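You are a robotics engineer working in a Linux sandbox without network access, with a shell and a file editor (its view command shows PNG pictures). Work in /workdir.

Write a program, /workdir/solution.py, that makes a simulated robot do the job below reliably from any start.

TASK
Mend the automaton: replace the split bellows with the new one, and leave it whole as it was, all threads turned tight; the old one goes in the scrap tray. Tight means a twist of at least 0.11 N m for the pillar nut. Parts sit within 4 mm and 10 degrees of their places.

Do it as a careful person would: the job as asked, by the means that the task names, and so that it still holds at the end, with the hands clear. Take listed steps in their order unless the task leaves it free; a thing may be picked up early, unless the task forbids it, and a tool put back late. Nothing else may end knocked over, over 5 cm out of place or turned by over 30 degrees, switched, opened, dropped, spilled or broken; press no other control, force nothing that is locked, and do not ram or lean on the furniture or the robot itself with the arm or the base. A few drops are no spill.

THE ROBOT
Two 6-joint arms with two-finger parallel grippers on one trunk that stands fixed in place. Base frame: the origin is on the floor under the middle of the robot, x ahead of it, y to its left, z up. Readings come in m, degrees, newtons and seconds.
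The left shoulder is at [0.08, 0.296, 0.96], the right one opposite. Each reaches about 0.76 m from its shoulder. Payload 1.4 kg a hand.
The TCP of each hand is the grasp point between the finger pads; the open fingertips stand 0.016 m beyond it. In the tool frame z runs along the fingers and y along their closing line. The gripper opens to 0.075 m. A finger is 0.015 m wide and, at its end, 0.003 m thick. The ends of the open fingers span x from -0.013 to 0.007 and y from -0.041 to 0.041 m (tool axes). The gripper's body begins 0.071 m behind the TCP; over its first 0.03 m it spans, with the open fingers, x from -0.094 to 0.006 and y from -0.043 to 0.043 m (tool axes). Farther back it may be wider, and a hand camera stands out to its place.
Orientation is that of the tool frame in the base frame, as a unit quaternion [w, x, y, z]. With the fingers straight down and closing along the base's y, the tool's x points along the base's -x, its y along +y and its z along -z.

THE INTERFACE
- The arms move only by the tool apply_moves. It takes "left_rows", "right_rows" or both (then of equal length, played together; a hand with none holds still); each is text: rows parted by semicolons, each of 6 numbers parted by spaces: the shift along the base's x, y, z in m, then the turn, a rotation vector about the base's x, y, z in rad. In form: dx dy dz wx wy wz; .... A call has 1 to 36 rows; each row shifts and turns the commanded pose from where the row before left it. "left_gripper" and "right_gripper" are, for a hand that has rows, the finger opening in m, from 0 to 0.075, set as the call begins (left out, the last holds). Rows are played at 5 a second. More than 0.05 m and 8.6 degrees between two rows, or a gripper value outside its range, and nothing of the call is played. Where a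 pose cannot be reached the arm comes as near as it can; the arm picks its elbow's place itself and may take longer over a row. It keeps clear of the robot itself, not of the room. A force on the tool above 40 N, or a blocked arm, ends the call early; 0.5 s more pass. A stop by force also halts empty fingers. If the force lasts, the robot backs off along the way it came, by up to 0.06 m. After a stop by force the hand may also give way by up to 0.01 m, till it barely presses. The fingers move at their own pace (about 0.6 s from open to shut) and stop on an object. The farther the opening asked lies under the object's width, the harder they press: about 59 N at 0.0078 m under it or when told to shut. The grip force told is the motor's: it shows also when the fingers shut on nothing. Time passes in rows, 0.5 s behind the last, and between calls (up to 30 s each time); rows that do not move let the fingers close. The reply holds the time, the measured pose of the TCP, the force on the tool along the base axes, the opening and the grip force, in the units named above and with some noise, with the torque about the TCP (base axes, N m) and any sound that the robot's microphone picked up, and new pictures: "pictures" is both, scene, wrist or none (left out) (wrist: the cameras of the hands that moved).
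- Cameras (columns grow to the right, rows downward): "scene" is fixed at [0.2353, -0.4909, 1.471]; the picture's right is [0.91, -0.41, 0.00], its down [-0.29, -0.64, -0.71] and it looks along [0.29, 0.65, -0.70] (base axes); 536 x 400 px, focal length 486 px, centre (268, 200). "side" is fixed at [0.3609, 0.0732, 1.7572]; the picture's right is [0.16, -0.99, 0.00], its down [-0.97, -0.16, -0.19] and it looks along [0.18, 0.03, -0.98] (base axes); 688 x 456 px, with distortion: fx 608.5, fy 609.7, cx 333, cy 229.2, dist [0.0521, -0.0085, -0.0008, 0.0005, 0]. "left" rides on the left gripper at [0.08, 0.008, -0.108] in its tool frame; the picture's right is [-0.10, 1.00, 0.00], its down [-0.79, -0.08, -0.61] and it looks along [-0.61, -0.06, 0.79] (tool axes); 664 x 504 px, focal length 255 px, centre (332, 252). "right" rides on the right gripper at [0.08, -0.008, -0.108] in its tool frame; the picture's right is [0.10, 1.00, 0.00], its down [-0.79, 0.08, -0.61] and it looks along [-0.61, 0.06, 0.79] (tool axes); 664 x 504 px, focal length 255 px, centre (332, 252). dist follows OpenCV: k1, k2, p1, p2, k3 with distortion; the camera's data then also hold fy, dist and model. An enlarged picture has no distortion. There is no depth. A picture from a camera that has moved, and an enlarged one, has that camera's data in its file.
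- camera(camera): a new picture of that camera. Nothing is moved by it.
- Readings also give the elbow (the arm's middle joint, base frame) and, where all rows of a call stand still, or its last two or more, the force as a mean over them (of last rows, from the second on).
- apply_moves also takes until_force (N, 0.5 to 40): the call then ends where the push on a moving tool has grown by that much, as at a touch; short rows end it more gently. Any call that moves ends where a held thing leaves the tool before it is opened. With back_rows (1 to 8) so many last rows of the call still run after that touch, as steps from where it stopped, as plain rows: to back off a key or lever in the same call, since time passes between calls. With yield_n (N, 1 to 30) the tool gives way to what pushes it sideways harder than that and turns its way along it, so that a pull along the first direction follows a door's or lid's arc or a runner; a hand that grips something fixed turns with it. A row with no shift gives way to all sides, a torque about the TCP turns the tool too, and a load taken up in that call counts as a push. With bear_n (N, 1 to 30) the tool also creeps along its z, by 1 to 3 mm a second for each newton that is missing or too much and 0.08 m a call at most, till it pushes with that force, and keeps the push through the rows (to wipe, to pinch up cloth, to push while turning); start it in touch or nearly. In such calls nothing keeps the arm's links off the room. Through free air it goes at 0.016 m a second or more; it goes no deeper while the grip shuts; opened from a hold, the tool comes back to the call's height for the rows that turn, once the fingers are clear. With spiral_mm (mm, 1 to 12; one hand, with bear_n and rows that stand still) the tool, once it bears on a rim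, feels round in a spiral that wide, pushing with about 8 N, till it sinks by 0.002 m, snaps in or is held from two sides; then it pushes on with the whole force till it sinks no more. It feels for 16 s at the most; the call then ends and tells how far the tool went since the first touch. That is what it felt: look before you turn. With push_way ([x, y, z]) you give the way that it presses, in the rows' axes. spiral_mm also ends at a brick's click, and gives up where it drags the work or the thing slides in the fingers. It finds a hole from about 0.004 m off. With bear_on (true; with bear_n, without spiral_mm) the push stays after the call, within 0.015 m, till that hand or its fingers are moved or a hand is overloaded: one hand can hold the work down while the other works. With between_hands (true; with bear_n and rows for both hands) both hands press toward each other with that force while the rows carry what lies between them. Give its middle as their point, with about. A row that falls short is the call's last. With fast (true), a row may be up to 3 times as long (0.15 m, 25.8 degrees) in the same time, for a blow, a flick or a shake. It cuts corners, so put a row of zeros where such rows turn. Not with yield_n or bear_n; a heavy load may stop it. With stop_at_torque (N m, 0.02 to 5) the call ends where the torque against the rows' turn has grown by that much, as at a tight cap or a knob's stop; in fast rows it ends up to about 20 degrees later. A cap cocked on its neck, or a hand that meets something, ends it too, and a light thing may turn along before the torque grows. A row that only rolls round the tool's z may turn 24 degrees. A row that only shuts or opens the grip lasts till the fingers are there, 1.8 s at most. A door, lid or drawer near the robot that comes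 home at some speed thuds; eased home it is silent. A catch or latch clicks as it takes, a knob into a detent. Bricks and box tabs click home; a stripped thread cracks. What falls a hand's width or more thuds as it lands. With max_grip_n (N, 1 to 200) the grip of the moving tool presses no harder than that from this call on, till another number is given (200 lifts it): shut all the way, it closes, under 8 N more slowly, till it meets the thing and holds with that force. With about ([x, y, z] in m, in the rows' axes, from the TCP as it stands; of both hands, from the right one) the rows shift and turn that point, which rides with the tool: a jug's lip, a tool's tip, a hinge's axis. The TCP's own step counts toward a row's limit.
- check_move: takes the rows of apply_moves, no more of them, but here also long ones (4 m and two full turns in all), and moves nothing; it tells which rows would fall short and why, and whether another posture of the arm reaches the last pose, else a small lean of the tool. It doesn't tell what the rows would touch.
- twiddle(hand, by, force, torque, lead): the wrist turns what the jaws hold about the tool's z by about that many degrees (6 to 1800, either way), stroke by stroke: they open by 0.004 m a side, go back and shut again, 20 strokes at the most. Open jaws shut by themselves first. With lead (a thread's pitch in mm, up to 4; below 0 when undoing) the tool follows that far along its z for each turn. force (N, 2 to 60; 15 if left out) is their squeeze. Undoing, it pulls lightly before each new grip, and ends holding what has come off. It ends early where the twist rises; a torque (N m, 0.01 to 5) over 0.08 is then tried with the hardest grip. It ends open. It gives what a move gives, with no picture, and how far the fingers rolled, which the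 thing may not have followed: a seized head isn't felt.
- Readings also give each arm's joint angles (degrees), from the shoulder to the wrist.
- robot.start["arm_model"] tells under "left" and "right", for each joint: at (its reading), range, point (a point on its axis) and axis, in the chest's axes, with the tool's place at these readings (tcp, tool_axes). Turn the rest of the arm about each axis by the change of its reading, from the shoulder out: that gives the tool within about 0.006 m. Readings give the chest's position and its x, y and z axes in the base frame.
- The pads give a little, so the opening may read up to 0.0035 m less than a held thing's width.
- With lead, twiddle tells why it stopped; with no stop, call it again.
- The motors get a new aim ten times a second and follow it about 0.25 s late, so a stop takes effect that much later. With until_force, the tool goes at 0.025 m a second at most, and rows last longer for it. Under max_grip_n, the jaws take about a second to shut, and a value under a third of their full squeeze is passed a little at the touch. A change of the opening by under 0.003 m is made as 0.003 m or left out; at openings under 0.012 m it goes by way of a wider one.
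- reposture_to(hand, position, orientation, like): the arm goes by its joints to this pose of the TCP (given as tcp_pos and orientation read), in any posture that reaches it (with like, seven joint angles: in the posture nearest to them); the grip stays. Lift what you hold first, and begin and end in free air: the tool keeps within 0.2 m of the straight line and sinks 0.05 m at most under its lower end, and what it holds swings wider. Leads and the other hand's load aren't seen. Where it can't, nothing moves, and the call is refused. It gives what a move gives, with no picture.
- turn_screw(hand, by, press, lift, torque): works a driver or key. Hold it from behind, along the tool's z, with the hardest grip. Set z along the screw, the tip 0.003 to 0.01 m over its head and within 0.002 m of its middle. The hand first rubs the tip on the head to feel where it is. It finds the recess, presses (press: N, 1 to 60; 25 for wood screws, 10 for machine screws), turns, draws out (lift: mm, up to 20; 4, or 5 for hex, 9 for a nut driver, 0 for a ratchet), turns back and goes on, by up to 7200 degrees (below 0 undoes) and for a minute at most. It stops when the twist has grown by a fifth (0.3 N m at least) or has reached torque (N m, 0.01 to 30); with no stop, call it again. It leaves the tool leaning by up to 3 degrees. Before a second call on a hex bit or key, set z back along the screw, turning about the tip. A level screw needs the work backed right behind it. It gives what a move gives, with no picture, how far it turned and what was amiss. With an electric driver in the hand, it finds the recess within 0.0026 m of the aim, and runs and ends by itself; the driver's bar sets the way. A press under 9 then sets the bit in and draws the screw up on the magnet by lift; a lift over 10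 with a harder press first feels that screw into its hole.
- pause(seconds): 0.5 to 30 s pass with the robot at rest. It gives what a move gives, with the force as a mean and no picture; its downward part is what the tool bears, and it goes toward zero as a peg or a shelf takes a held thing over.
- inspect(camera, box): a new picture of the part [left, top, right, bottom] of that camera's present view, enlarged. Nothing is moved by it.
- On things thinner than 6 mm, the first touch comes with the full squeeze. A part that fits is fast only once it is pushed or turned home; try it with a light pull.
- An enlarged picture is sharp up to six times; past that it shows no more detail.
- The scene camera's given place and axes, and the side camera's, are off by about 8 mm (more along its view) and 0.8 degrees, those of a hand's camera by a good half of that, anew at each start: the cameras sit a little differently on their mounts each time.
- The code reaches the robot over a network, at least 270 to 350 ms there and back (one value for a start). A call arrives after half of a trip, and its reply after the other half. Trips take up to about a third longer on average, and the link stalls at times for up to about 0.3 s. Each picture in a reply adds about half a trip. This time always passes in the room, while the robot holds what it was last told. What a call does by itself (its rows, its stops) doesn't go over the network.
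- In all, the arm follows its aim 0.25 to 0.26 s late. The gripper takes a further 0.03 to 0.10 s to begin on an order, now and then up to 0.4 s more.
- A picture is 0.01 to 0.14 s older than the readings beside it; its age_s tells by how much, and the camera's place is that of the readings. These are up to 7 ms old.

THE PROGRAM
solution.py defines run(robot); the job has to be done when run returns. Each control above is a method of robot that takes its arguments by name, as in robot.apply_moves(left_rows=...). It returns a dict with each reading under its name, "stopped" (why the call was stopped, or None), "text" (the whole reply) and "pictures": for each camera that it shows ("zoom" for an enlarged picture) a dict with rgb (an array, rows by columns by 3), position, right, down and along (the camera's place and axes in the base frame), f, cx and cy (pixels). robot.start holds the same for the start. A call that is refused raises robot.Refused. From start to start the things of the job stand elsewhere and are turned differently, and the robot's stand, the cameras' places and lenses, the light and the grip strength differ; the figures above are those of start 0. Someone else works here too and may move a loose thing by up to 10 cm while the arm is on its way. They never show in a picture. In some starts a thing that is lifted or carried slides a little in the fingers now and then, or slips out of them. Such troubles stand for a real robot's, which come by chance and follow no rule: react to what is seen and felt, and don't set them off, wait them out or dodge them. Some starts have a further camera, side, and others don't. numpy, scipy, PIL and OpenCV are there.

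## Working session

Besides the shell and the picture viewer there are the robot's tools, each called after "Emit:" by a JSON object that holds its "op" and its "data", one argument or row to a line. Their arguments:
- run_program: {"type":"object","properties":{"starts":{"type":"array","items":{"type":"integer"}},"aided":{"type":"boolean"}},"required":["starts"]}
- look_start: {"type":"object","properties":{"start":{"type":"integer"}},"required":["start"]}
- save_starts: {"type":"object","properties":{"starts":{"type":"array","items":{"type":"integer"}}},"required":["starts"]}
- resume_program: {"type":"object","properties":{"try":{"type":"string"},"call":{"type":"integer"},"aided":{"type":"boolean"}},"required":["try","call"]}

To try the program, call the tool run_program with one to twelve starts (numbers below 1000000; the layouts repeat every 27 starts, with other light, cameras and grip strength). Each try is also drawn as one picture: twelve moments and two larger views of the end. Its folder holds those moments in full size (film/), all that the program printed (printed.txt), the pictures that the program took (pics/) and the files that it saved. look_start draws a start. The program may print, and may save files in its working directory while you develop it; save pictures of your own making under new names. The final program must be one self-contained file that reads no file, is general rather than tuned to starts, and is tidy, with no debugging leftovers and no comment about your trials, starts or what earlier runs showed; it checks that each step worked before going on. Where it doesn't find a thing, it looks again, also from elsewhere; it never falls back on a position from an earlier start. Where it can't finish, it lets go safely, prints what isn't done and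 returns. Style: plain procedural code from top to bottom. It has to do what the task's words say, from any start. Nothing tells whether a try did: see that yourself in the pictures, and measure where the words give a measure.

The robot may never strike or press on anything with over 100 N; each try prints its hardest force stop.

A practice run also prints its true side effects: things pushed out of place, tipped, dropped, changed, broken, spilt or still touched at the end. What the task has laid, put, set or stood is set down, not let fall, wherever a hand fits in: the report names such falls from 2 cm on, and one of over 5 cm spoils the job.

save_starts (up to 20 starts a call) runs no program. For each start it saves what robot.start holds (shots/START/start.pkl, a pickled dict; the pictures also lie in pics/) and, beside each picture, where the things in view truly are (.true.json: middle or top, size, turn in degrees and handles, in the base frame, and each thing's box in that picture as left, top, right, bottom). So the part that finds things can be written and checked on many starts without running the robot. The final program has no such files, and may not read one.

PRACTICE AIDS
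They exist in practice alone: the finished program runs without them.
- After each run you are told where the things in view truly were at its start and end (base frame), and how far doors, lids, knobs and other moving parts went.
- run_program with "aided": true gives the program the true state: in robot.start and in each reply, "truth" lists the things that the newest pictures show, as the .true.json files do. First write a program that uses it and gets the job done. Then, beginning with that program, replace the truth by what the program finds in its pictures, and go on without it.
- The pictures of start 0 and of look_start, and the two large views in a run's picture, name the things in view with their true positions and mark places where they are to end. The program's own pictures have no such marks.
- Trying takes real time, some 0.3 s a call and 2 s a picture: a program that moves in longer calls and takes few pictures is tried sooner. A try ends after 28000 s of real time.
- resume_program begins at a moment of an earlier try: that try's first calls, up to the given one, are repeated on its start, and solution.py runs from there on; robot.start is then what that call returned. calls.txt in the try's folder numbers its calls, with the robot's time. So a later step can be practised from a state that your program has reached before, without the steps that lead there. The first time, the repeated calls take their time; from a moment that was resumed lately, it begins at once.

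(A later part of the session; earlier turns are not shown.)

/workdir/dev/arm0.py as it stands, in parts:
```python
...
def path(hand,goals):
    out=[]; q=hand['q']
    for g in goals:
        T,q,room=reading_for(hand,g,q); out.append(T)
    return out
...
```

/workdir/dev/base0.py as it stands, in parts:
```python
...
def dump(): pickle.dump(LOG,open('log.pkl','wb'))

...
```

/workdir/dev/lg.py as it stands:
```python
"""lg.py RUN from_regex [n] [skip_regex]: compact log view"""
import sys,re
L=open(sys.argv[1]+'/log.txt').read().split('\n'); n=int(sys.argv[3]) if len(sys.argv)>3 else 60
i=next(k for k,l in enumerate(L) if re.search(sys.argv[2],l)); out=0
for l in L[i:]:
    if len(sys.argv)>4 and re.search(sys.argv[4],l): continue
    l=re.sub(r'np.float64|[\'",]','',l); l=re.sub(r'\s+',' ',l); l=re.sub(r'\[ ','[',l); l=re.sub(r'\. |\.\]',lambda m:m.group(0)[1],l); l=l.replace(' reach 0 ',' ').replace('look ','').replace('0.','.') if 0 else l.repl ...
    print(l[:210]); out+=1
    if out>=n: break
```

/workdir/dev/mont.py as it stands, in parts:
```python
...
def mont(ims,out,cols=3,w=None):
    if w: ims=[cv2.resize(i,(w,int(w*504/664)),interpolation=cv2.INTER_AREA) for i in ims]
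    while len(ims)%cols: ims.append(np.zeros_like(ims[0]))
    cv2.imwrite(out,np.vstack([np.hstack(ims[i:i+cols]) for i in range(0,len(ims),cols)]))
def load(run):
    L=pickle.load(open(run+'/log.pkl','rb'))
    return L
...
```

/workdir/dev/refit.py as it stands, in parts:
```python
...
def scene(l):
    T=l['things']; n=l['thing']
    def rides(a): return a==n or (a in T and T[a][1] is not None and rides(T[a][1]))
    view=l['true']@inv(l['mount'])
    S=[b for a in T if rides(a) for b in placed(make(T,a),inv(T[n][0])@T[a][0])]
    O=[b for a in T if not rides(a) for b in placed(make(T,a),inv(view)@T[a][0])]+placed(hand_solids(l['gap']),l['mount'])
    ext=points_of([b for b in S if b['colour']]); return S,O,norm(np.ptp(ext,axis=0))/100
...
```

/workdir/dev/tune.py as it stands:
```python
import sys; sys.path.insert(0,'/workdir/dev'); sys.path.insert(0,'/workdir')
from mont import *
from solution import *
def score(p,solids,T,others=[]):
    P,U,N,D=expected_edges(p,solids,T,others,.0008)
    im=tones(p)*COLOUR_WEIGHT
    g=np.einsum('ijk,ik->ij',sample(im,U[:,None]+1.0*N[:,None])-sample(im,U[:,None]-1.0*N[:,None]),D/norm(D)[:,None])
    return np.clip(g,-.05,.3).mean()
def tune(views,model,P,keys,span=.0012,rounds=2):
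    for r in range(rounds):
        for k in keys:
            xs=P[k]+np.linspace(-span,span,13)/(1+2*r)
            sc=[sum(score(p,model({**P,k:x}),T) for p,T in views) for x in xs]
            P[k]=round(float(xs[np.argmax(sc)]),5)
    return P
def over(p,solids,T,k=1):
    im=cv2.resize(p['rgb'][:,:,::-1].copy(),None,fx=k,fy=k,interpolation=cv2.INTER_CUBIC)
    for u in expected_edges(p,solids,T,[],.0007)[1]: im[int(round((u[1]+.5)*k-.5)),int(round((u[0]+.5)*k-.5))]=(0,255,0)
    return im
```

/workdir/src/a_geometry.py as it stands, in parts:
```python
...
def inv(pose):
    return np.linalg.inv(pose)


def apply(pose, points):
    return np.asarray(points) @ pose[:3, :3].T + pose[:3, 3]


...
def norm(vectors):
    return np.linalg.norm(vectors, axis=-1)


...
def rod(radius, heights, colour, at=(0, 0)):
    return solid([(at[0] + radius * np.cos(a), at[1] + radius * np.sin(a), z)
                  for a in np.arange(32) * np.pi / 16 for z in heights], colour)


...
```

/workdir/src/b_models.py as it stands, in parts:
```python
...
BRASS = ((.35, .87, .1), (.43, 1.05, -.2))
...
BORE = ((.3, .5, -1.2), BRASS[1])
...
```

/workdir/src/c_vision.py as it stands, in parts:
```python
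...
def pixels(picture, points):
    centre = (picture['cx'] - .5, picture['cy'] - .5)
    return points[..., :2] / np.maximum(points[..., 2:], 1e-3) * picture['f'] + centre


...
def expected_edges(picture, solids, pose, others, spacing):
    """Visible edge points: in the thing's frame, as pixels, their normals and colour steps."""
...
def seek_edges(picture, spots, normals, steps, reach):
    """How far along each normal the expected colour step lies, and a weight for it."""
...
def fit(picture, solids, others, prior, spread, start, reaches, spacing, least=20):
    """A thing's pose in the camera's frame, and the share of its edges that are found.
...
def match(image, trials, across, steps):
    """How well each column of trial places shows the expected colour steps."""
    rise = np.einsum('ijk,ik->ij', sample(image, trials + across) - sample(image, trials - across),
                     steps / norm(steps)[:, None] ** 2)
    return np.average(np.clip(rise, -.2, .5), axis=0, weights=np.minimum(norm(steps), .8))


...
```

```bash
cd /workdir && grep -n "SEATED\|won't go\|CHECKPOINT" runs/023_start*/log.txt | grep -v CHECKPOINT | awk -F: '{print $1, $3}' | sed 's/runs.023_//; s/.log.txt//' | tr '\n' ';' | fold -w 4000; echo; grep -n "CHECKPOINT" runs/023_start69/log.txt runs/023_start55/log.txt; ls runs/023_start69
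```

```text
start55 SEATED new bellows tries 2;start55 SEATED plate tries 1;start55 MISHAP the left nut won't go into its place;start55 MISHAP the left nut won't go into its place;start55 SEATED left nut tries 12;start55 SEATED right nut tries 5;start58 SEATED new bellows tries 1;start60 SEATED new bellows tries 0;start60 MISHAP the plate won't go into its place;start60 SEATED plate tries 4;start60 SEATED left nut tries 0;start60 SEATED right nut tries 1;start62 SEATED new bellows tries 0;start62 SEATED plate tries 0;start62 MISHAP the left nut won't go into its place;start62 SEATED left nut tries 6;start62 SEATED right nut tries 4;start64 SEATED new bellows tries 0;start64 SEATED plate tries 0;start64 SEATED left nut tries 9;start64 SEATED right nut tries 8;start66 SEATED new bellows tries 2;start67 SEATED new bellows tries 0;start69 SEATED new bellows tries 0;start69 SEATED plate tries 0;start69 MISHAP the left nut won't go into its place;start69 MISHAP the left nut won't go into its place;start69 MISHAP the left nut won't go into its place;start69 MISHAP the left nut won't go into its place;start69 GAVE UP the left nut won't go into its place;start71 SEATED new bellows tries 8;start73 SEATED new bellows tries 0;
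runs/023_start69/log.txt:35:CHECKPOINT 0 call 36 wall 132
runs/023_start69/log.txt:85:CHECKPOINT 1 call 143 wall 600
runs/023_start69/log.txt:136:CHECKPOINT 2 call 249 wall 1043
runs/023_start69/log.txt:167:CHECKPOINT 3 call 285 wall 1134
runs/023_start69/log.txt:212:CHECKPOINT 4 call 338 wall 1260
runs/023_start69/log.txt:256:CHECKPOINT 5 call 379 wall 1348
runs/023_start69/log.txt:306:CHECKPOINT 6 call 429 wall 1457
runs/023_start55/log.txt:34:CHECKPOINT 0 call 36 wall 105
runs/023_start55/log.txt:87:CHECKPOINT 1 call 144 wall 572
runs/023_start55/log.txt:139:CHECKPOINT 2 call 251 wall 1001
runs/023_start55/log.txt:169:CHECKPOINT 3 call 291 wall 1084
runs/023_start55/log.txt:215:CHECKPOINT 4 call 339 wall 1205
runs/023_start55/log.txt:273:CHECKPOINT 5 call 399 wall 1322
runs/023_start55/log.txt:328:CHECKPOINT 6 call 456 wall 1451
runs/023_start55/log.txt:718:CHECKPOINT 7 call 836 wall 2735
calls.txt
ck_0.pkl
ck_1.pkl
ck_2.pkl
ck_3.pkl
ck_4.pkl
ck_5.pkl
ck_6.pkl
film.png
log.pkl
log.txt
printed.txt
solution.py
```

```bash
cd /workdir && python3 dev/lg.py runs/023_start69 "CHECKPOINT 6" 75 | cut -c1-200; cat dev/mont.py
```

```text
CHECKPOINT 6 call 429 wall 1457
===== screw_on left nut 826.9
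HOLD left nut yaw -17 tilt 15 ease 1
HOLD left nut yaw -17 tilt 15 ease 1
 go height 0.155
 #103 l bed q 0.91 reach 0.012 [0.4 1 -0.4 -0.5 -0.4 -0.5]
 #104 l left nut q 0.99 reach 0.012 [-0.1 3 -1.8 0.1 1.6 -2.1]
 #105 l left nut q 0.99 reach 0.005 [-2.1 2.4 -0.2 0.4 -0 -1.1]
 #106 l left nut q 0.98 reach 0.005 [0 -1.3 -0.4 -0.4 -1.1 -1.3]
 round t 851.4 pinch [-1.8 151.6 12.6] yaw -21 lag [-1.2 -2.4 -1.9] F [-1.7 -0.1 -0.1] Tz 0.04 gap 0.0323 thing [-1.5 151.6 0.6 0 0 -6.3] 
 closed t 852.7 pinch [-1.8 151.4 12.6] yaw -21 lag [-1.2 -2.1 -1.9] F [0.1 0.9 1.2] Tz 0.03 gap 0.0235 thing [-1.5 151.6 0.6 0 0 -6.3] 
 lift t 854.4 pinch [-4.9 152.1 15.2] yaw -21 lag [1.9 -2.8 3.6] F [0.6 -0.6 -1.3] Tz 0.01 gap 0.0235 thing [-4.9 152.1 3.2 0.1 0.7 -6.2] 
 lift t 856.5 pinch [-0.4 151.1 29.5] yaw -22 lag [0.4 -2.5 2.8] F [1.9 -0.5 -2.1] Tz -0.01 gap 0.0235 thing [-0.2 151 17.5 -0.2 0.1 -6.5] 
 lift t 858.2 pinch [-1 150.9 36.4] yaw -21 lag [-0.3 -2.1 3 ] F [0.4 0.3 -1.4] Tz -0.01 gap 0.0235 thing [-0.9 150.9 24.4 0.1 -0 -6.2] 
 lift t 860.2 pinch [-2.4 150.7 45.4] yaw -21 lag [0.3 -1.4 2.2] F [-0.8 -0.4 -1.2] Tz 0.02 gap 0.0235 thing [-2.1 150.6 33.4 0.1 -0.3 -6.4] 
 #107 l left nut q 0.99 reach 0.002 [0.3 0.1 0.3 0.3 -0.3 -0.2]
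 TR [(pillar nu [0.427 0.189 0.78] 31.0 1) (pillar nu [0.353 -0.092 0.747] 176.0 0) (movement [0.429 0.04 0.779] -89.0 0)]
 go height 0.050
 #108 l bed q 0.95 reach 0.012 [0.6 1 -0.1 -0.1 -0.4 -0.2]
 #109 l left nut q 0.99 reach 0.002 [0.1 -0.1 -0.1 -0.1 -0.1 -0.2]
 TR [(pillar nu [0.433 0.104 0.855] 22.0 0) (pillar nu [0.353 -0.092 0.747] 176.0 0) (movement [0.429 0.04 0.779] -89.0 0)]
 #110 l bed q 0.94 reach 0.005 [-0.2 0.2 0.5 -0.2 -0.3 -0.1]
 #111 l left nut q 0.98 reach 0.002 [-0 0 0 0.3 0.1 0.1]
 TR [(pillar nu [0.432 0.102 0.836] 22.0 0) (pillar nu [0.353 -0.092 0.747] 176.0 0) (movement [0.429 0.04 0.779] -89.0 0)]
 #112 l bed q 0.94 reach 0.005 [-0.2 -0.1 -0.5 -0.2 -0.1 -0.2]
 aim t 871.0 pinch [-1.3 63 97.4] yaw -30 lag [-0.6 -2 -1.6] F [-1.5 2.3 0.1] Tz 0.0 gap 0.0235 thing [-0.8 62.8 85.7 -0.2 0 -14.9] 
 #113 l bed q 0.93 reach 0.005 [-0.2 0.3 0.1 -0.1 -0.1 -0.1]
 aim t 873.3 pinch [-1.3 62.6 95.3] yaw -30 lag [-0.1 -1.9 -1 ] F [-4.7 2.3 0.2] Tz -0.02 gap 0.0235 thing [-0.9 62.3 83.6 -0.2 0.1 -15 ] 
 #114 l bed q 0.92 reach 0.005 [0.3 0.3 0.1 0.2 -0.3 -0 ]
 aim t 875.5 pinch [-0.9 63.1 94.6] yaw -30 lag [0.4 -2.5 -0.6] F [-4.4 3.3 -0.2] Tz -0.05 gap 0.0235 thing [-0.4 62.9 82.8 -0.1 0.2 -14.9] 
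 #115 l bed q 0.93 reach 0.005 [-0.7 -0.5 -0.5 -0.1 -0.1 -0.2]
 aim t 877.8 pinch [-1.4 62.1 93.5] yaw -30 lag [0.5 -2.5 -0.4] F [2.3 -0.3 -1.1] Tz -0.04 gap 0.0235 thing [-0.9 61.9 81.7 0.1 0.2 -15 ] 
 #116 l bed q 0.93 reach 0.005 [-0.4 -0.5 0.2 -0.1 -0.1 -0.1]
 aim t 880.0 pinch [-1 62 93.2] yaw -30 lag [0.4 -2.7 0.1] F [-2.3 0.7 -1.3] Tz 0.0 gap 0.0235 thing [-0.6 61.7 81.4 0.1 0.2 -15 ] 
 sink t 882.2 pinch [-0.7 62.2 92.2] yaw -30 lag [0.3 -2.8 -0.9] F [0.0 -1.1 0.7] Tz 0.02 gap 0.0235 thing [-0.2 61.9 80.4 0.1 0.1 -14.9] 
 sink t 883.3 pinch [-0.1 61.4 91.1] yaw -30 lag [-0.2 -2 -1.8] F [-2.2 1.1 0.0] Tz 0.0 gap 0.0235 thing [0.4 61.1 79.3 -0 -0 -15 ] 
 sink t 884.4 pinch [0.7 61.3 90.7] yaw -30 lag [-1.1 -1.5 -3.4] F [2.1 -0.5 1.7] Tz 0.06 gap 0.0235 thing [1.2 61.1 78.9 0.2 -0.2 -15.2] 
 sink t 885.5 pinch [0.7 61.1 90.6] yaw -30 lag [-1.5 -1 -5.3] F [1.8 -0.8 3.2] Tz 0.02 gap 0.0235 thing [1.2 60.9 78.8 0.1 -0.2 -15.3] 
 sink t 886.6 pinch [0.7 61.3 90.5] yaw -30 lag [-1.9 -0.8 -7.3] F [1.8 -0.8 4.3] Tz -0.03 gap 0.0235 thing [1.3 61 78.8 -0.1 -0.6 -15.2] 
 #117 l bed q 0.92 reach 0.005 [-0 -0.2 0.4 0 -0.1 -0.1]
 stall t 886.6 pinch [0.7 61.1 90.9] yaw -30 lag [-1.9 -0.8 -7.3] F [1.8 -0.8 4.3] Tz -0.03 gap 0.0235 thing [1.3 60.9 79.2 -0.1 -0.6 -15.2] 
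 shift t 888.9 pinch [0.7 61.3 90.9] yaw -30 lag [-3 0.1 -5.3] F [-0.6 0.3 2.4] Tz -0.01 gap 0.0235 thing [1.3 61.1 79.2 -0.2 -0.5 -14.9] 
 sink t 889.9 pinch [1.2 62.4 91.2] yaw -30 lag [-3.9 -0.8 -7.6] F [3.8 -2.4 1.9] Tz 0.0 gap 0.0235 thing [1.8 62.1 79.5 -0.1 -0.5 -14.8] 
 #118 l bed q 0.93 reach 0.005 [-0.4 -1.3 -0.2 0 -0.1 -0.3]
 stall t 889.9 pinch [0.9 61.3 91 ] yaw -30 lag [-3.9 -0.8 -7.6] F [3.8 -2.4 1.9] Tz 0.0 gap 0.0235 thing [1.5 61 79.3 -0.1 -0.5 -14.8] 
 shift t 892.2 pinch [0.7 61.1 90.9] yaw -30 lag [-5 0.4 -5.5] F [0.1 0.4 0.8] Tz 0.01 gap 0.0235 thing [1.3 60.9 79.2 -0.2 -0.5 -14.9] 
 sink t 893.3 pinch [0.7 61 90.8] yaw -30 lag [-5.4 0.8 -7.4] F [1.5 -0.6 3.2] Tz -0.01 gap 0.0235 thing [1.3 60.8 79.1 -0.2 -0.5 -14.9] 
 #119 l bed q 0.92 reach 0.005 [0.1 0.1 0.2 0 -0.1 -0.2]
 stall t 893.3 pinch [0.8 61.2 91 ] yaw -30 lag [-5.4 0.8 -7.4] F [1.5 -0.6 3.2] Tz -0.01 gap 0.0235 thing [1.4 60.9 79.2 -0.2 -0.5 -14.9] 
 shift t 895.5 pinch [0.1 61.6 91 ] yaw -30 lag [-6 1.1 -5.4] F [-2.3 1.2 0.7] Tz 0.02 gap 0.0235 thing [0.6 61.3 79.2 0 -0.1 -15.2] 
 sink t 896.6 pinch [0 61.3 91 ] yaw -30 lag [-6 1.6 -7.4] F [0.7 -0.3 2.7] Tz 0.0 gap 0.0235 thing [0.5 61.1 79.2 0 -0.1 -15.2] 
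 #120 l bed q 0.93 reach 0.005 [0 0.4 -0 -0 -0.2 -0.1]
 stall t 896.6 pinch [0.1 61.7 90.9] yaw -30 lag [-6 1.6 -7.4] F [0.7 -0.3 2.7] Tz 0.0 gap 0.0235 thing [0.6 61.4 79.2 0 -0.1 -15.2] 
 shift t 898.7 pinch [0.1 62.2 91.1] yaw -30 lag [-6.3 2 -5.5] F [-0.7 -0.3 0.7] Tz -0.03 gap 0.0235 thing [0.6 62 79.3 -0 -0.1 -15 ] 
 sink t 899.9 pinch [-0.2 62.1 90.9] yaw -30 lag [-6.2 2.1 -7.3] F [-1.2 -0.2 1.0] Tz 0.06 gap 0.0235 thing [0.3 61.9 79.1 -0 -0.1 -15 ] 
 #121 l bed q 0.93 reach 0.005 [-0.3 -0.3 0.1 0 -0.1 -0.1]
 stall t 899.9 pinch [-0.4 61.9 90.9] yaw -30 lag [-6.2 2.1 -7.3] F [-1.2 -0.2 1.0] Tz 0.06 gap 0.0235 thing [0.1 61.7 79.2 -0 -0.1 -15 ] 
 shift t 902.1 pinch [-0.7 61.8 91.2] yaw -30 lag [-6.6 2.5 -5.6] F [0.4 -0.1 1.9] Tz -0.07 gap 0.0235 thing [-0.2 61.5 79.5 0.1 -0.1 -15 ] 
 sink t 903.2 pinch [-0.5 62.2 90.9] yaw -30 lag [-6.7 2.1 -7.3] F [1.4 -0.9 3.6] Tz -0.02 gap 0.0235 thing [0 62 79.2 -0 -0.1 -15 ] 
 #122 l bed q 0.92 reach 0.005 [0.1 -0.3 0 0 -0 -0.1]
 stall t 903.2 pinch [-0.4 62 91 ] yaw -30 lag [-6.7 2.1 -7.3] F [1.4 -0.9 3.6] Tz -0.02 gap 0.0235 thing [0.1 61.7 79.2 -0 -0.1 -15 ] 
 shift t 905.4 pinch [-1.1 61.9 90.9] yaw -30 lag [-5.5 2.1 -5.2] F [-6.8 2.4 0.6] Tz 0.08 gap 0.0235 thing [-0.7 61.6 79.1 0 0.2 -15.1] 
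 sink t 906.4 pinch [-1.1 62 91 ] yaw -30 lag [-5.3 2.1 -7.3] F [-1.0 -1.3 2.1] Tz 0.01 gap 0.0235 thing [-0.7 61.7 79.2 0 0.2 -15.1] 
 #123 l bed q 0.92 reach 0.005 [0.1 0.2 -0 0.1 -0.1 -0 ]
 stall t 906.4 pinch [-1 62.2 91 ] yaw -30 lag [-5.3 2.1 -7.3] F [-1.0 -1.3 2.1] Tz 0.01 gap 0.0235 thing [-0.6 62 79.2 0.1 0.1 -15.1] 
 shift t 908.6 pinch [-0.8 62.7 91.2] yaw -30 lag [-5.4 2.5 -5.5] F [-1.6 0.9 0.0] Tz 0.01 gap 0.0235 thing [-0.3 62.5 79.4 0.1 0.3 -15.1] 
 sink t 909.6 pinch [-0.8 62.6 90.9] yaw -30 lag [-5.2 2.4 -7.2] F [-2.3 0.4 2.2] Tz 0.05 gap 0.0235 thing [-0.4 62.4 79.1 0.1 0.3 -15.1] 
 #124 l bed q 0.93 reach 0.005 [-0.2 -0.2 -0.1 -0.1 -0.1 -0.1]
 stall t 909.6 pinch [-1 62.5 90.8] yaw -30 lag [-5.2 2.4 -7.2] F [-2.3 0.4 2.2] Tz 0.05 gap 0.0235 thing [-0.5 62.3 79.1 0 0.3 -15.1] 
 shift t 911.8 pinch [-1.3 62 91 ] yaw -30 lag [-4.9 1.8 -5.4] F [0.9 -0.4 1.6] Tz -0.03 gap 0.0235 thing [-0.9 61.8 79.2 0.2 0.1 -15.1] 
 sink t 912.9 pinch [-1.3 62 90.8] yaw -30 lag [-4.6 1.8 -7.2] F [-0.4 -0.1 2.6] Tz -0.03 gap 0.0235 thing [-0.8 61.8 79 0.1 0.1 -14.7] 
 #125 l bed q 0.93 reach 0.005 [0.3 0.4 0.1 -0 0 -0.1]
 stall t 912.9 pinch [-1.1 62.4 90.9] yaw -30 lag [-4.6 1.8 -7.2] F [-0.4 -0.1 2.6] Tz -0.03 gap 0.0235 thing [-0.6 62.2 79.1 0.1 0.2 -14.7] 
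 shift t 915.2 pinch [-0.6 62.9 90.9] yaw -30 lag [-3.4 1.5 -5.2] F [-4.5 1.6 2.3] Tz 0.04 gap 0.0235 thing [-0.1 62.7 79.1 -0.1 0.2 -14.9] 
 sink t 916.2 pinch [-0.6 63 90.8] yaw -30 lag [-3.4 1.2 -7.1] F [0.2 -0.7 2.2] Tz 0.04 gap 0.0235 thing [-0.1 62.8 79 -0.1 0.2 -14.9] 
"""mont.py RUN "[idx]" cols width [overlay 0/1]"""
import pickle,sys,numpy as np,cv2
def mont(ims,out,cols=3,w=None):
    if w: ims=[cv2.resize(i,(w,int(w*504/664)),interpolation=cv2.INTER_AREA) for i in ims]
    while len(ims)%cols: ims.append(np.zeros_like(ims[0]))
    cv2.imwrite(out,np.vstack([np.hstack(ims[i:i+cols]) for i in range(0,len(ims),cols)]))
def load(run):
    L=pickle.load(open(run+'/log.pkl','rb'))
    return L
def pic(l): return dict(l['pic'],rgb=cv2.imdecode(l['jpg'],1)[:,:,::-1])
def show(l,i,spots=None):
    im=cv2.imdecode(l['jpg'],1)
    if spots is not None:
        for u in spots: im[int(round(u[1])),int(round(u[0]))]=(0,255,0)
    im=cv2.resize(im,(664,504)); cv2.putText(im,'%d %s'%(i,l['tag']),(5,20),0,0.6,(0,255,0),2); return im
if __name__=='__main__':
    L=load(sys.argv[1]); a=sys.argv
    ims=[show(L[i],i,L[i].get('spots') if len(a)<6 or a[5]=='1' else None) for i in eval(a[2])]
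    mont(ims,'/workdir/dev/out.png',int(a[3]) if len(a)>3 else 3,int(a[4]) if len(a)>4 else None)
```

```bash
cd /workdir && python3 dev/mont.py runs/023_start69 "[111,116,121,124]" 2 664 1
```

```text
(no output)
```

View /workdir/dev/out.png

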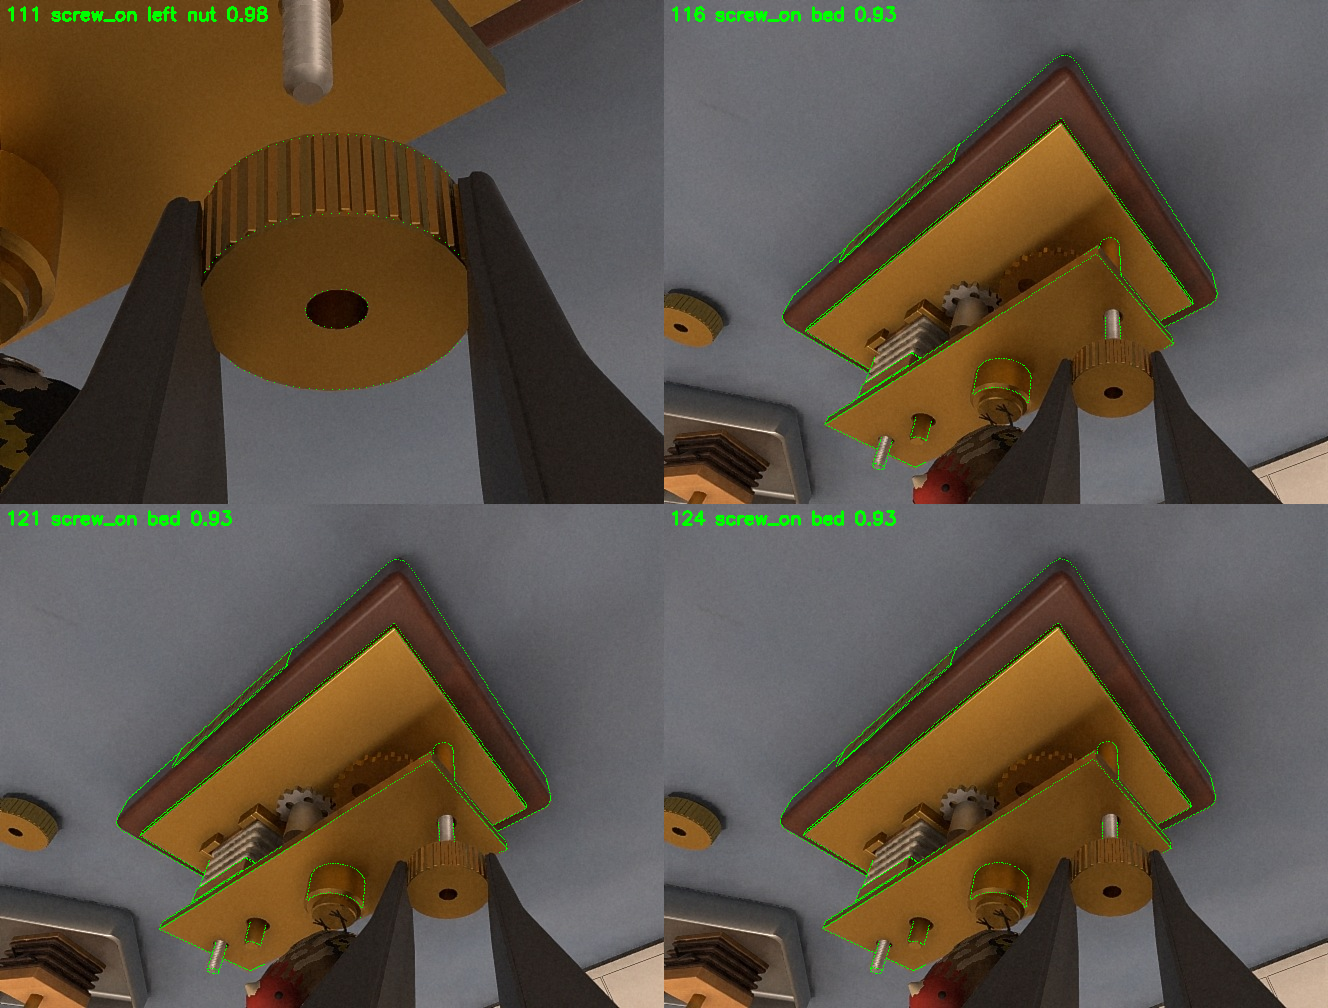

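```bash
cd /workdir && cat dev/refit.py; sed -n 1,40p dev/t_rum.py; python3 - <<'E'
import sys; sys.path.insert(0,'dev')
from mont import *
L=load('runs/023_start69')
l=L[121]; im=cv2.imdecode(l['jpg'],1); print(im.shape,l['pic'])
im2=cv2.resize(im,None,fx=2,fy=2,interpolation=cv2.INTER_CUBIC)
im2=np.clip(im2.astype(float)*1.6,0,255).astype(np.uint8)
for u in l['spots']: im2[int(round(u[1]*2+.5)),int(round(u[0]*2+.5))]=(0,255,0)
cv2.imwrite('dev/out.png',im2[80:1008,200:1150])
E
```

```text
"""helpers to redo logged fits offline"""
import sys; sys.path.insert(0,'/workdir/dev')
from tune import *
import solution
solution.say=lambda *a: None
MAKE={'bed':bed_solids,'plate':plate_solids,'finch':finch_solids,'left nut':nut_solids,'right nut':nut_solids,'tray':tray_solids,'old bellows':lambda:bellows_solids(OLD_FOLDS),'new bellows':lambda:bellows_solids(NEW_FOLDS)}
KIND={'left nut':nut_kind(),'right nut':nut_kind(),'old bellows':bellows_kind(OLD_FOLDS),'new bellows':bellows_kind(NEW_FOLDS)}
def make(T,a): return KIND[a]['stances'][T[a][2]]['solids'] if len(T[a])>2 and a in KIND else MAKE[a]()
def scene(l):
    T=l['things']; n=l['thing']
    def rides(a): return a==n or (a in T and T[a][1] is not None and rides(T[a][1]))
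    view=l['true']@inv(l['mount'])
    S=[b for a in T if rides(a) for b in placed(make(T,a),inv(T[n][0])@T[a][0])]
    O=[b for a in T if not rides(a) for b in placed(make(T,a),inv(view)@T[a][0])]+placed(hand_solids(l['gap']),l['mount'])
    ext=points_of([b for b in S if b['colour']]); return S,O,norm(np.ptp(ext,axis=0))/100
def marks(l,i):
    p=pic(l); S,O,sp=scene(l); P,U,N,D=expected_edges(p,S,l['pose'],O,sp)
    scale=p['f']/np.median(apply(l['pose'],P)[:,2]); off,w=seek_edges(p,U,N,D,int(max(3,.4*max(sp,.001)*scale)))
    im=cv2.resize(p['rgb'][:,:,::-1].copy(),None,fx=1.5,fy=1.5)
    for u,o,ww in zip(U,off,w): cv2.circle(im,(int(u[0]*1.5),int(u[1]*1.5)),1,(0,0,255) if ww==0 else (0,255,0) if abs(o)<max(1.05,.0005*scale) else (255,0,255),-1)
    return im
from refit import *
import time
def offline(l):
    job=dict(things={},hands={})
    hand=dict(name=l['side'],parent=None,pose=l['true'],mount=l['mount'],gap=l['gap'],marks=[1],lens=dict(f=255,cx=332,cy=252))
    for n,(T,par,k) in l['things'].items():
        st=KIND[n]['stances'] if n in KIND else [standing(MAKE[n](),(0,))]
        job['things'][n]=dict(st[k],name=n,pose=T,parent=None,stances=st)
    for n,(T,par,k) in l['things'].items():
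        if par in job['things']: job['things'][n].update(parent=job['things'][par],pose=inv(l['things'][par][0])@T)
    return job,hand
if __name__=='__main__':
  solution.note_fit=lambda job,hand,thing,p,S,O,prior,pose,q,r: q>.7 and print('|',*last[0],'q %.2f'%q,'d %.1f'%(1000*norm((pose-prior)[:3,3])),end=' ')
  last=[0]; solution.say=lambda *a: last.__setitem__(0,(a[0][-4:],a[1][2],*a[2][:3].astype(int)))
  for run,name,idx in eval(sys.argv[1]):
    L=load('/workdir/runs/019_start%d'%run); n=0
    for i in range(idx,idx+14):
        l=L[i]
        if l.get('thing')!='bed' or l['quality']<.72 or l['true'][2,3]<.9: continue
        job,hand=offline(l); bed=job['things']['bed']; hand['pose']=where(bed)@inv(l['pose'])@l['mount']
        p=pic(l); solution.zoom=lambda *a:p
        t=time.time(); print(run,i,end=' '); ok=spot_on_bed(job,hand,job['things'][name]); print('=>',ok,'%.0fs'%(time.time()-t))
        n+=1
        if n==3: break
(504, 664, 3) {'f': 463.3, 'cx': 440.2, 'cy': 400.3}
```

View /workdir/dev/out.png

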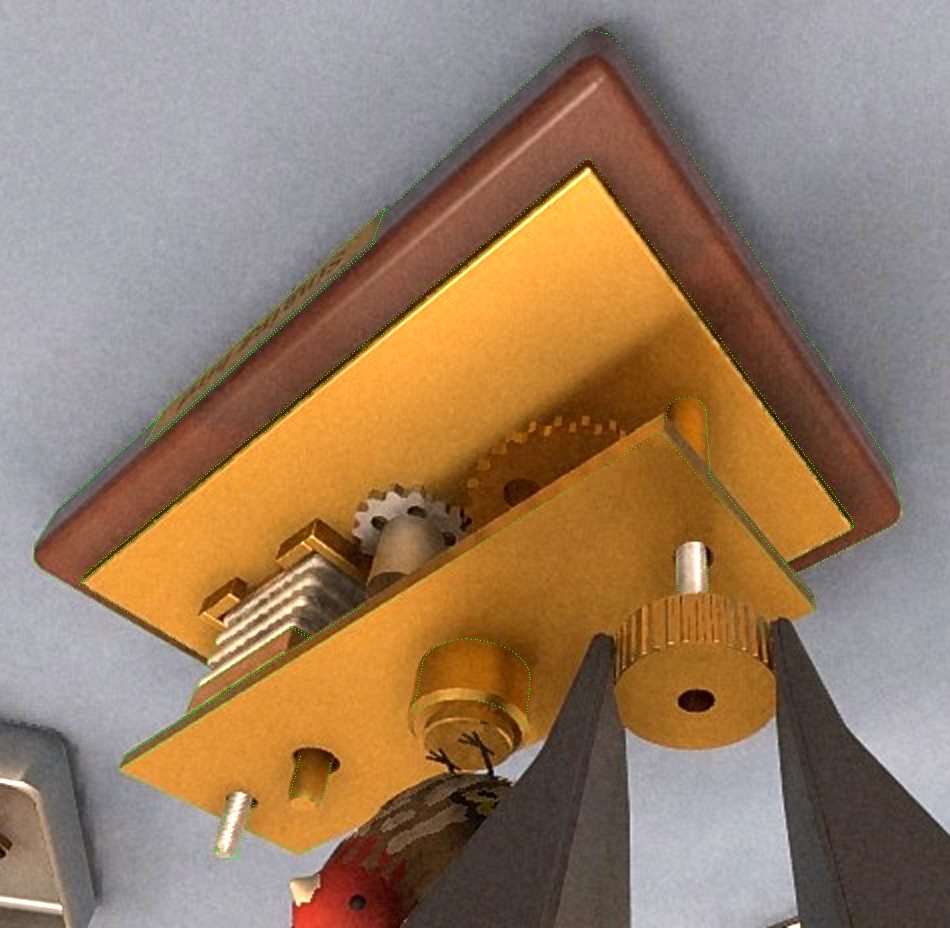

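```bash
cd /workdir && cat > dev/seats.py <<'E'
import re,sys,glob,numpy as np
np.set_printoptions(precision=1,suppress=True,linewidth=200)
what=sys.argv[2] if len(sys.argv)>2 else 'nut'
for d in sorted(sum([glob.glob('runs/%s_*'%r) for r in sys.argv[1].split(',')],[])):
    try: L=open(d+'/log.txt').read().split('\n')
    except: continue
    cur=[]
    for l in L:
        m=re.match(r' (aim|sink|stall|shift|try) +t (\S+).*yaw (\S+).*gap (\S+) thing \[(.*?)\]',l)
        if m:
            if m.group(1)=='aim' and cur and cur[-1][0]!='aim' and not any(c[0]=='aim' for c in cur): cur=[]
            cur.append((m.group(1),np.array(m.group(5).split(),float),m.group(3),m.group(4)))
        if l.startswith('SEATED') or "MISHAP" in l and "won't go" in l:
            if what in l:
                h=np.array([0,62 if 'left' in l else -62 if 'right' in l else -36 if 'bellows' in l else 0,0])
                st=np.array([c[1][:3]-h for c in cur if c[0]=='stall']).reshape(-1,3)
                sk=[c[1][:3]-h for c in cur if c[0]=='sink']
                print(d[5:],l[:22].ljust(22),'n',len(st),'yaw',cur[-1][2],'gap',cur[-1][3],'stall',np.median(st,0) if len(st) else '', 'x %.1f..%.1f'%(st[:,0].min(),st[:,0].max()) if len(st) else '','end',sk[-1],'tilt',cur[-1][1][3:5])
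            cur=[]
        if l.startswith('====='): cur=[]
E
python3 dev/seats.py 015,017,019,023
```

```text
015_start0 SEATED left nut varian n 0 yaw -15 gap 0.0226 stall   end [-0.5 -0.1 69. ] tilt [-0.1 -0.1]
015_start3 SEATED left nut varian n 0 yaw -15 gap 0.0239 stall   end [-0.6  0.8 69.6] tilt [-0.  0.]
015_start3 SEATED right nut varia n 0 yaw -29 gap 0.0237 stall   end [ 0.5  0.8 69.6] tilt [-0.  -0.3]
015_start7 SEATED left nut varian n 0 yaw -14 gap 0.0234 stall   end [-0.   0.9 69.7] tilt [0.  0.1]
015_start9 SEATED left nut varian n 2 yaw -30 gap 0.0224 stall [ 0.6 -1.2 78.3] x 0.5..0.6 end [-0.6  0.1 69.7] tilt [-0.   0.2]
017_start12 SEATED left nut tries  n 2 yaw -15 gap 0.0238 stall [ 1.  -1.  78.5] x 1.0..1.0 end [-0.7  0.3 69.8] tilt [0.1 0.2]
017_start12 SEATED right nut tries n 0 yaw -30 gap 0.0238 stall   end [ 0.   0.1 71.2] tilt [-0.2 -0.1]
017_start14 SEATED left nut tries  n 0 yaw -15 gap 0.0239 stall   end [ 0.2 -0.1 69.8] tilt [-0.1 -0.2]
017_start14 SEATED right nut tries n 0 yaw -30 gap 0.0239 stall   end [-0.1  1.  67.9] tilt [-0.1  0.2]
017_start2 SEATED left nut tries  n 0 yaw -30 gap 0.0224 stall   end [-1.2  0.1 68.6] tilt [0.1 0.1]
017_start2 SEATED right nut tries n 2 yaw -44 gap 0.0224 stall [ 1.2 -0.2 78.7] x 1.2..1.3 end [-0.9  1.2 69.7] tilt [0.4 0.3]
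017_start7 SEATED left nut tries  n 4 yaw -15 gap 0.0226 stall [ 1.  -0.8 78.3] x 0.9..1.2 end [-1.3 -0.1 69.2] tilt [0.2 0.1]
017_start7 SEATED right nut tries n 0 yaw -30 gap 0.0238 stall   end [-0.6  0.2 69.1] tilt [-0.1 -0.1]
017_start9 SEATED left nut tries  n 0 yaw -30 gap 0.0238 stall   end [-0.2  0.1 68.4] tilt [0. 0.]
017_start9 SEATED right nut tries n 3 yaw -30 gap 0.0227 stall [ 0.6  1.  78.2] x 0.3..3.1 end [-0.6  0.3 69.5] tilt [-0. -0.]
023_start55 MISHAP the left nut wo n 14 yaw -29 gap 0.0223 stall [ 0.5  0.2 78.8] x -0.0..0.6 end [ 0.1  0.5 78.5] tilt [ 0.1 -0. ]
023_start55 MISHAP the left nut wo n 14 yaw -30 gap 0.0236 stall [-0.1  0.7 79. ] x -0.2..1.5 end [ 0.3 -0.1 79.1] tilt [0.2 0.3]
023_start55 SEATED left nut tries  n 12 yaw -30 gap 0.0236 stall [ 0.2 -0.2 78.7] x 0.1..0.8 end [-1.   1.5 69.2] tilt [0.1 0.3]
023_start55 SEATED right nut tries n 5 yaw -44 gap 0.0235 stall [ 1.   0.2 79.8] x 1.0..1.1 end [-1.7  1.9 70.3] tilt [0.5 0.5]
023_start60 SEATED left nut tries  n 0 yaw -15 gap 0.0221 stall   end [-0.5 -0.2 70.2] tilt [0.2 0.1]
023_start60 SEATED right nut tries n 1 yaw -29 gap 0.023 stall [ 1.2 -0.3 79.1] x 1.2..1.2 end [-0.1  0.6 69.4] tilt [ 0.2 -0.1]
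023_start62 MISHAP the left nut wo n 14 yaw -30 gap 0.0223 stall [ 0.5  0.1 79.4] x 0.3..0.7 end [ 0.1 -0.7 79.5] tilt [0.1 0.1]
023_start62 SEATED left nut tries  n 6 yaw -31 gap 0.0223 stall [ 1.3 -0.5 79.4] x 0.8..1.3 end [-2.4  1.2 70.4] tilt [0.5 0.5]
023_start62 SEATED right nut tries n 4 yaw -45 gap 0.0239 stall [ 0.5 -0.9 80.3] x 0.3..0.8 end [-1.4  1.3 70.6] tilt [0.6 0.3]
023_start64 SEATED left nut tries  n 9 yaw -15 gap 0.0237 stall [ 0.6 -0.5 79.6] x 0.5..0.7 end [-1.9  0.5 70.2] tilt [0. 0.]
023_start64 SEATED right nut tries n 8 yaw -29 gap 0.0237 stall [ 0.5  0.  80.2] x -2.8..1.1 end [-1.5  1.6 70.2] tilt [0.5 0.3]
023_start69 MISHAP the left nut wo n 14 yaw -30 gap 0.0235 stall [-0.5  0.1 79.2] x -0.7..1.5 end [ 0.4  0.  78.5] tilt [0.1 0.2]
023_start69 MISHAP the left nut wo n 14 yaw -30 gap 0.0238 stall [ 0.1 -0.1 79.2] x -0.3..0.4 end [ 0.3  0.1 79.2] tilt [-0.2 -0. ]
023_start69 MISHAP the left nut wo n 14 yaw -30 gap 0.0222 stall [ 0.  -0.1 79.4] x -0.2..0.7 end [ 0.2  0.1 79.1] tilt [0.1 0.2]
023_start69 MISHAP the left nut wo n 14 yaw -30 gap 0.0233 stall [ 0.5  0.4 79.1] x -0.2..0.6 end [-0.2 -0.5 79.1] tilt [-0.   0.3]
```

```bash
cd /workdir && grep -A3 "def nut_solids" dev/src_017/b_models.py dev/src_019/b_models.py; grep -A14 "def sight_load" dev/src_017/f_moves.py; cat dev/tune.py
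```

```text
dev/src_017/b_models.py:def nut_solids():
dev/src_017/b_models.py-    return [rod(.0126, (.0057, .0149), BRASS), rod(.0067, (0, .0057), BRASS)]
dev/src_017/b_models.py-
dev/src_017/b_models.py-
--
dev/src_019/b_models.py:def nut_solids():
dev/src_019/b_models.py-    return [rod(.0126, (.0057, .0149), BRASS), rod(.0067, (0, .0057), BRASS), rod(.0028, (-.0001, .015), BORE)]
dev/src_019/b_models.py-
dev/src_019/b_models.py-
def sight_load(job, hand, thing):
    """Learn how a thing lies in the fingers now, for it may have slid or swung in them."""
    before = thing['pose']
    seen = look_at(job, hand, thing, (.001, .03), (.002,), if_hidden=where(thing))
    for angle in (0, 10, -10, 20, -20, 35, -35):
        if seen is None:
            thing['pose'] = PINCH @ frame(turn=(0, np.radians(angle), 0)) @ inv(PINCH) @ before
            seen = look_at(job, hand, thing, (.004, .15), (.008,))
    thing['pose'] = before if seen is None else inv(hand['pose']) @ seen
    tr(job, hand, thing)  #dev
    return seen is not None


def lies_fast(job, hand, thing):
    """Whether a held thing is still in good order over the bed.
import sys; sys.path.insert(0,'/workdir/dev'); sys.path.insert(0,'/workdir')
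from mont import *
from solution import *
def score(p,solids,T,others=[]):
    P,U,N,D=expected_edges(p,solids,T,others,.0008)
    im=tones(p)*COLOUR_WEIGHT
    g=np.einsum('ijk,ik->ij',sample(im,U[:,None]+1.0*N[:,None])-sample(im,U[:,None]-1.0*N[:,None]),D/norm(D)[:,None])
    return np.clip(g,-.05,.3).mean()
def tune(views,model,P,keys,span=.0012,rounds=2):
    for r in range(rounds):
        for k in keys:
            xs=P[k]+np.linspace(-span,span,13)/(1+2*r)
            sc=[sum(score(p,model({**P,k:x}),T) for p,T in views) for x in xs]
            P[k]=round(float(xs[np.argmax(sc)]),5)
    return P
def over(p,solids,T,k=1):
    im=cv2.resize(p['rgb'][:,:,::-1].copy(),None,fx=k,fy=k,interpolation=cv2.INTER_CUBIC)
    for u in expected_edges(p,solids,T,[],.0007)[1]: im[int(round((u[1]+.5)*k-.5)),int(round((u[0]+.5)*k-.5))]=(0,255,0)
    return im
```

```bash
cd /workdir && cat > dev/t_nut.py <<'E'
from refit import *
import glob,re
V=[]
for d in sorted(glob.glob('/workdir/runs/023_*')+glob.glob('/workdir/runs/017_*')):
    L=load(d); seen=set()
    for i,l in enumerate(L):
        if l['tag'].startswith('lay_aside') or l['tag'].startswith('unscrew') or l['tag'].startswith('take'):
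            n=l.get('thing','')
            if 'nut' in n and n not in seen and l['things'][n][1]=='bed':
                seen.add(n); S,O,sp=scene(l); V.append((d[-9:],n,l['jpg'],l['pic'],l['prior'],O,sp))
pickle.dump(V,open('/workdir/dev/nutviews.pkl','wb')); print(len(V))
E
cd dev && python3 t_nut.py && cat > t_nut2.py <<'E'
from refit import *
V=pickle.load(open('/workdir/dev/nutviews.pkl','rb'))
P=[dict(v[3],rgb=cv2.imdecode(v[2],1)[:,:,::-1]) for v in V]
def model(R,lo,top,b):
    return [rod(R,(lo,top),BRASS),rod(.0067,(0,lo),BRASS)]+([rod(b,(-.0001,top+.0001),BORE)] if b else [])
for par in eval(sys.argv[1]):
    S=model(*np.array(par)/1000); E=[]
    for v,p in zip(V,P):
        pose,q=fit(p,S,v[5],v[4],np.repeat((.01,.01),3),v[4],np.array([2.2,1.4,.7,.4])*.001,v[6]*1.5)
        way=v[4][:3,3]/norm(v[4][:3,3]); E.append(np.r_[(pose-v[4])[:3,3]@way,(inv(v[4])@pose)[:3,3],q/1000]*1000)
    E=np.array(E); print(par,'depth,x,y,z,q mean',E.mean(0).round(2),'sd',E.std(0).round(2), 'L/R',E[::2,0].mean().round(2),E[1::2,0].mean().round(2))
E
time python3 t_nut2.py "[(12.6,5.7,14.9,0),(12.6,5.7,14.9,2.8),(12.6,5.7,14.9,3.0),(12.6,5.7,14.9,2.9),(12.7,5.7,14.9,2.9),(12.6,6,15,2.9)]"
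```

```text
40
(12.6, 5.7, 14.9, 0) depth,x,y,z,q mean [-1.26 -0.95  0.03  0.84  0.95] sd [0.29 0.24 0.13 0.18 0.03] L/R -1.3 -1.22
(12.6, 5.7, 14.9, 2.8) depth,x,y,z,q mean [-1.27 -0.95  0.04  0.85  0.95] sd [0.31 0.25 0.13 0.2  0.02] L/R -1.27 -1.27
(12.6, 5.7, 14.9, 3.0) depth,x,y,z,q mean [-1.05 -0.78  0.02  0.71  0.95] sd [0.27 0.23 0.14 0.16 0.02] L/R -1.08 -1.02
(12.6, 5.7, 14.9, 2.9) depth,x,y,z,q mean [-1.11 -0.82  0.03  0.75  0.95] sd [0.28 0.23 0.14 0.17 0.02] L/R -1.13 -1.1
(12.7, 5.7, 14.9, 2.9) depth,x,y,z,q mean [-0.31 -0.19 -0.02  0.26  0.95] sd [0.34 0.29 0.13 0.2  0.02] L/R -0.41 -0.2
(12.6, 6, 15, 2.9) depth,x,y,z,q mean [-1.52 -1.21  0.04  0.93  0.95] sd [0.39 0.31 0.13 0.25 0.02] L/R -1.65 -1.39
real	0m26.077s
user	0m25.809s
sys	0m0.456s
```

```bash
cd /workdir/dev && cat > t_nut3.py <<'E'
from refit import *
V=pickle.load(open('/workdir/dev/nutviews.pkl','rb'))
P=[dict(v[3],rgb=cv2.imdecode(v[2],1)[:,:,::-1]) for v in V]
def model(R,lo,top,b):
    return [rod(R,(lo,top),BRASS),rod(.0067,(0,lo),BRASS)]+([rod(b,(-.0001,top+.0001),BORE)] if b else [])
par=np.array([12.7,5.7,14.9,2.9])/1000
for it in range(4):
    S=model(*par); A=[];B=[]
    for v,p in zip(V,P):
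        T=v[4]; X,U,N,D=expected_edges(p,S,T,v[5],.0005); off,w=seek_edges(p,U,N,D,6)
        r=norm(X[:,:2]); rad=np.c_[X[:,:2]/r[:,None],0*r]; z=np.array([0,0,1.])
        dX=[rad*(r>.01)[:,None], z*(abs(X[:,2]-par[1])<.00005)[:,None], z*(X[:,2]>par[2]-.00005)[:,None], rad*(r<.004)[:,None]]
        J=np.array([((pixels(p,apply(T,X+1e-5*d))-U)*N).sum(1)/1e-5 for d in dX]).T
        k=(w>0)&((r>.01)|(r<.004)); ww=1/(1+off[k]**2/2); A.append(J[k]*ww[:,None]);B.append(off[k]*ww)
    par=par+np.linalg.lstsq(np.vstack(A),np.concatenate(B),rcond=None)[0]; print(par*1000)
mont([over(P[i],model(*par),V[i][4]) for i in (0,5,22,31)],'/workdir/dev/out.png',2)
E
python3 t_nut3.py
```

```text
[12.72  5.73 14.94  2.87]
[12.73  5.74 14.96  2.85]
[12.73  5.75 14.98  2.83]
[12.73  5.75 14.99  2.82]
```

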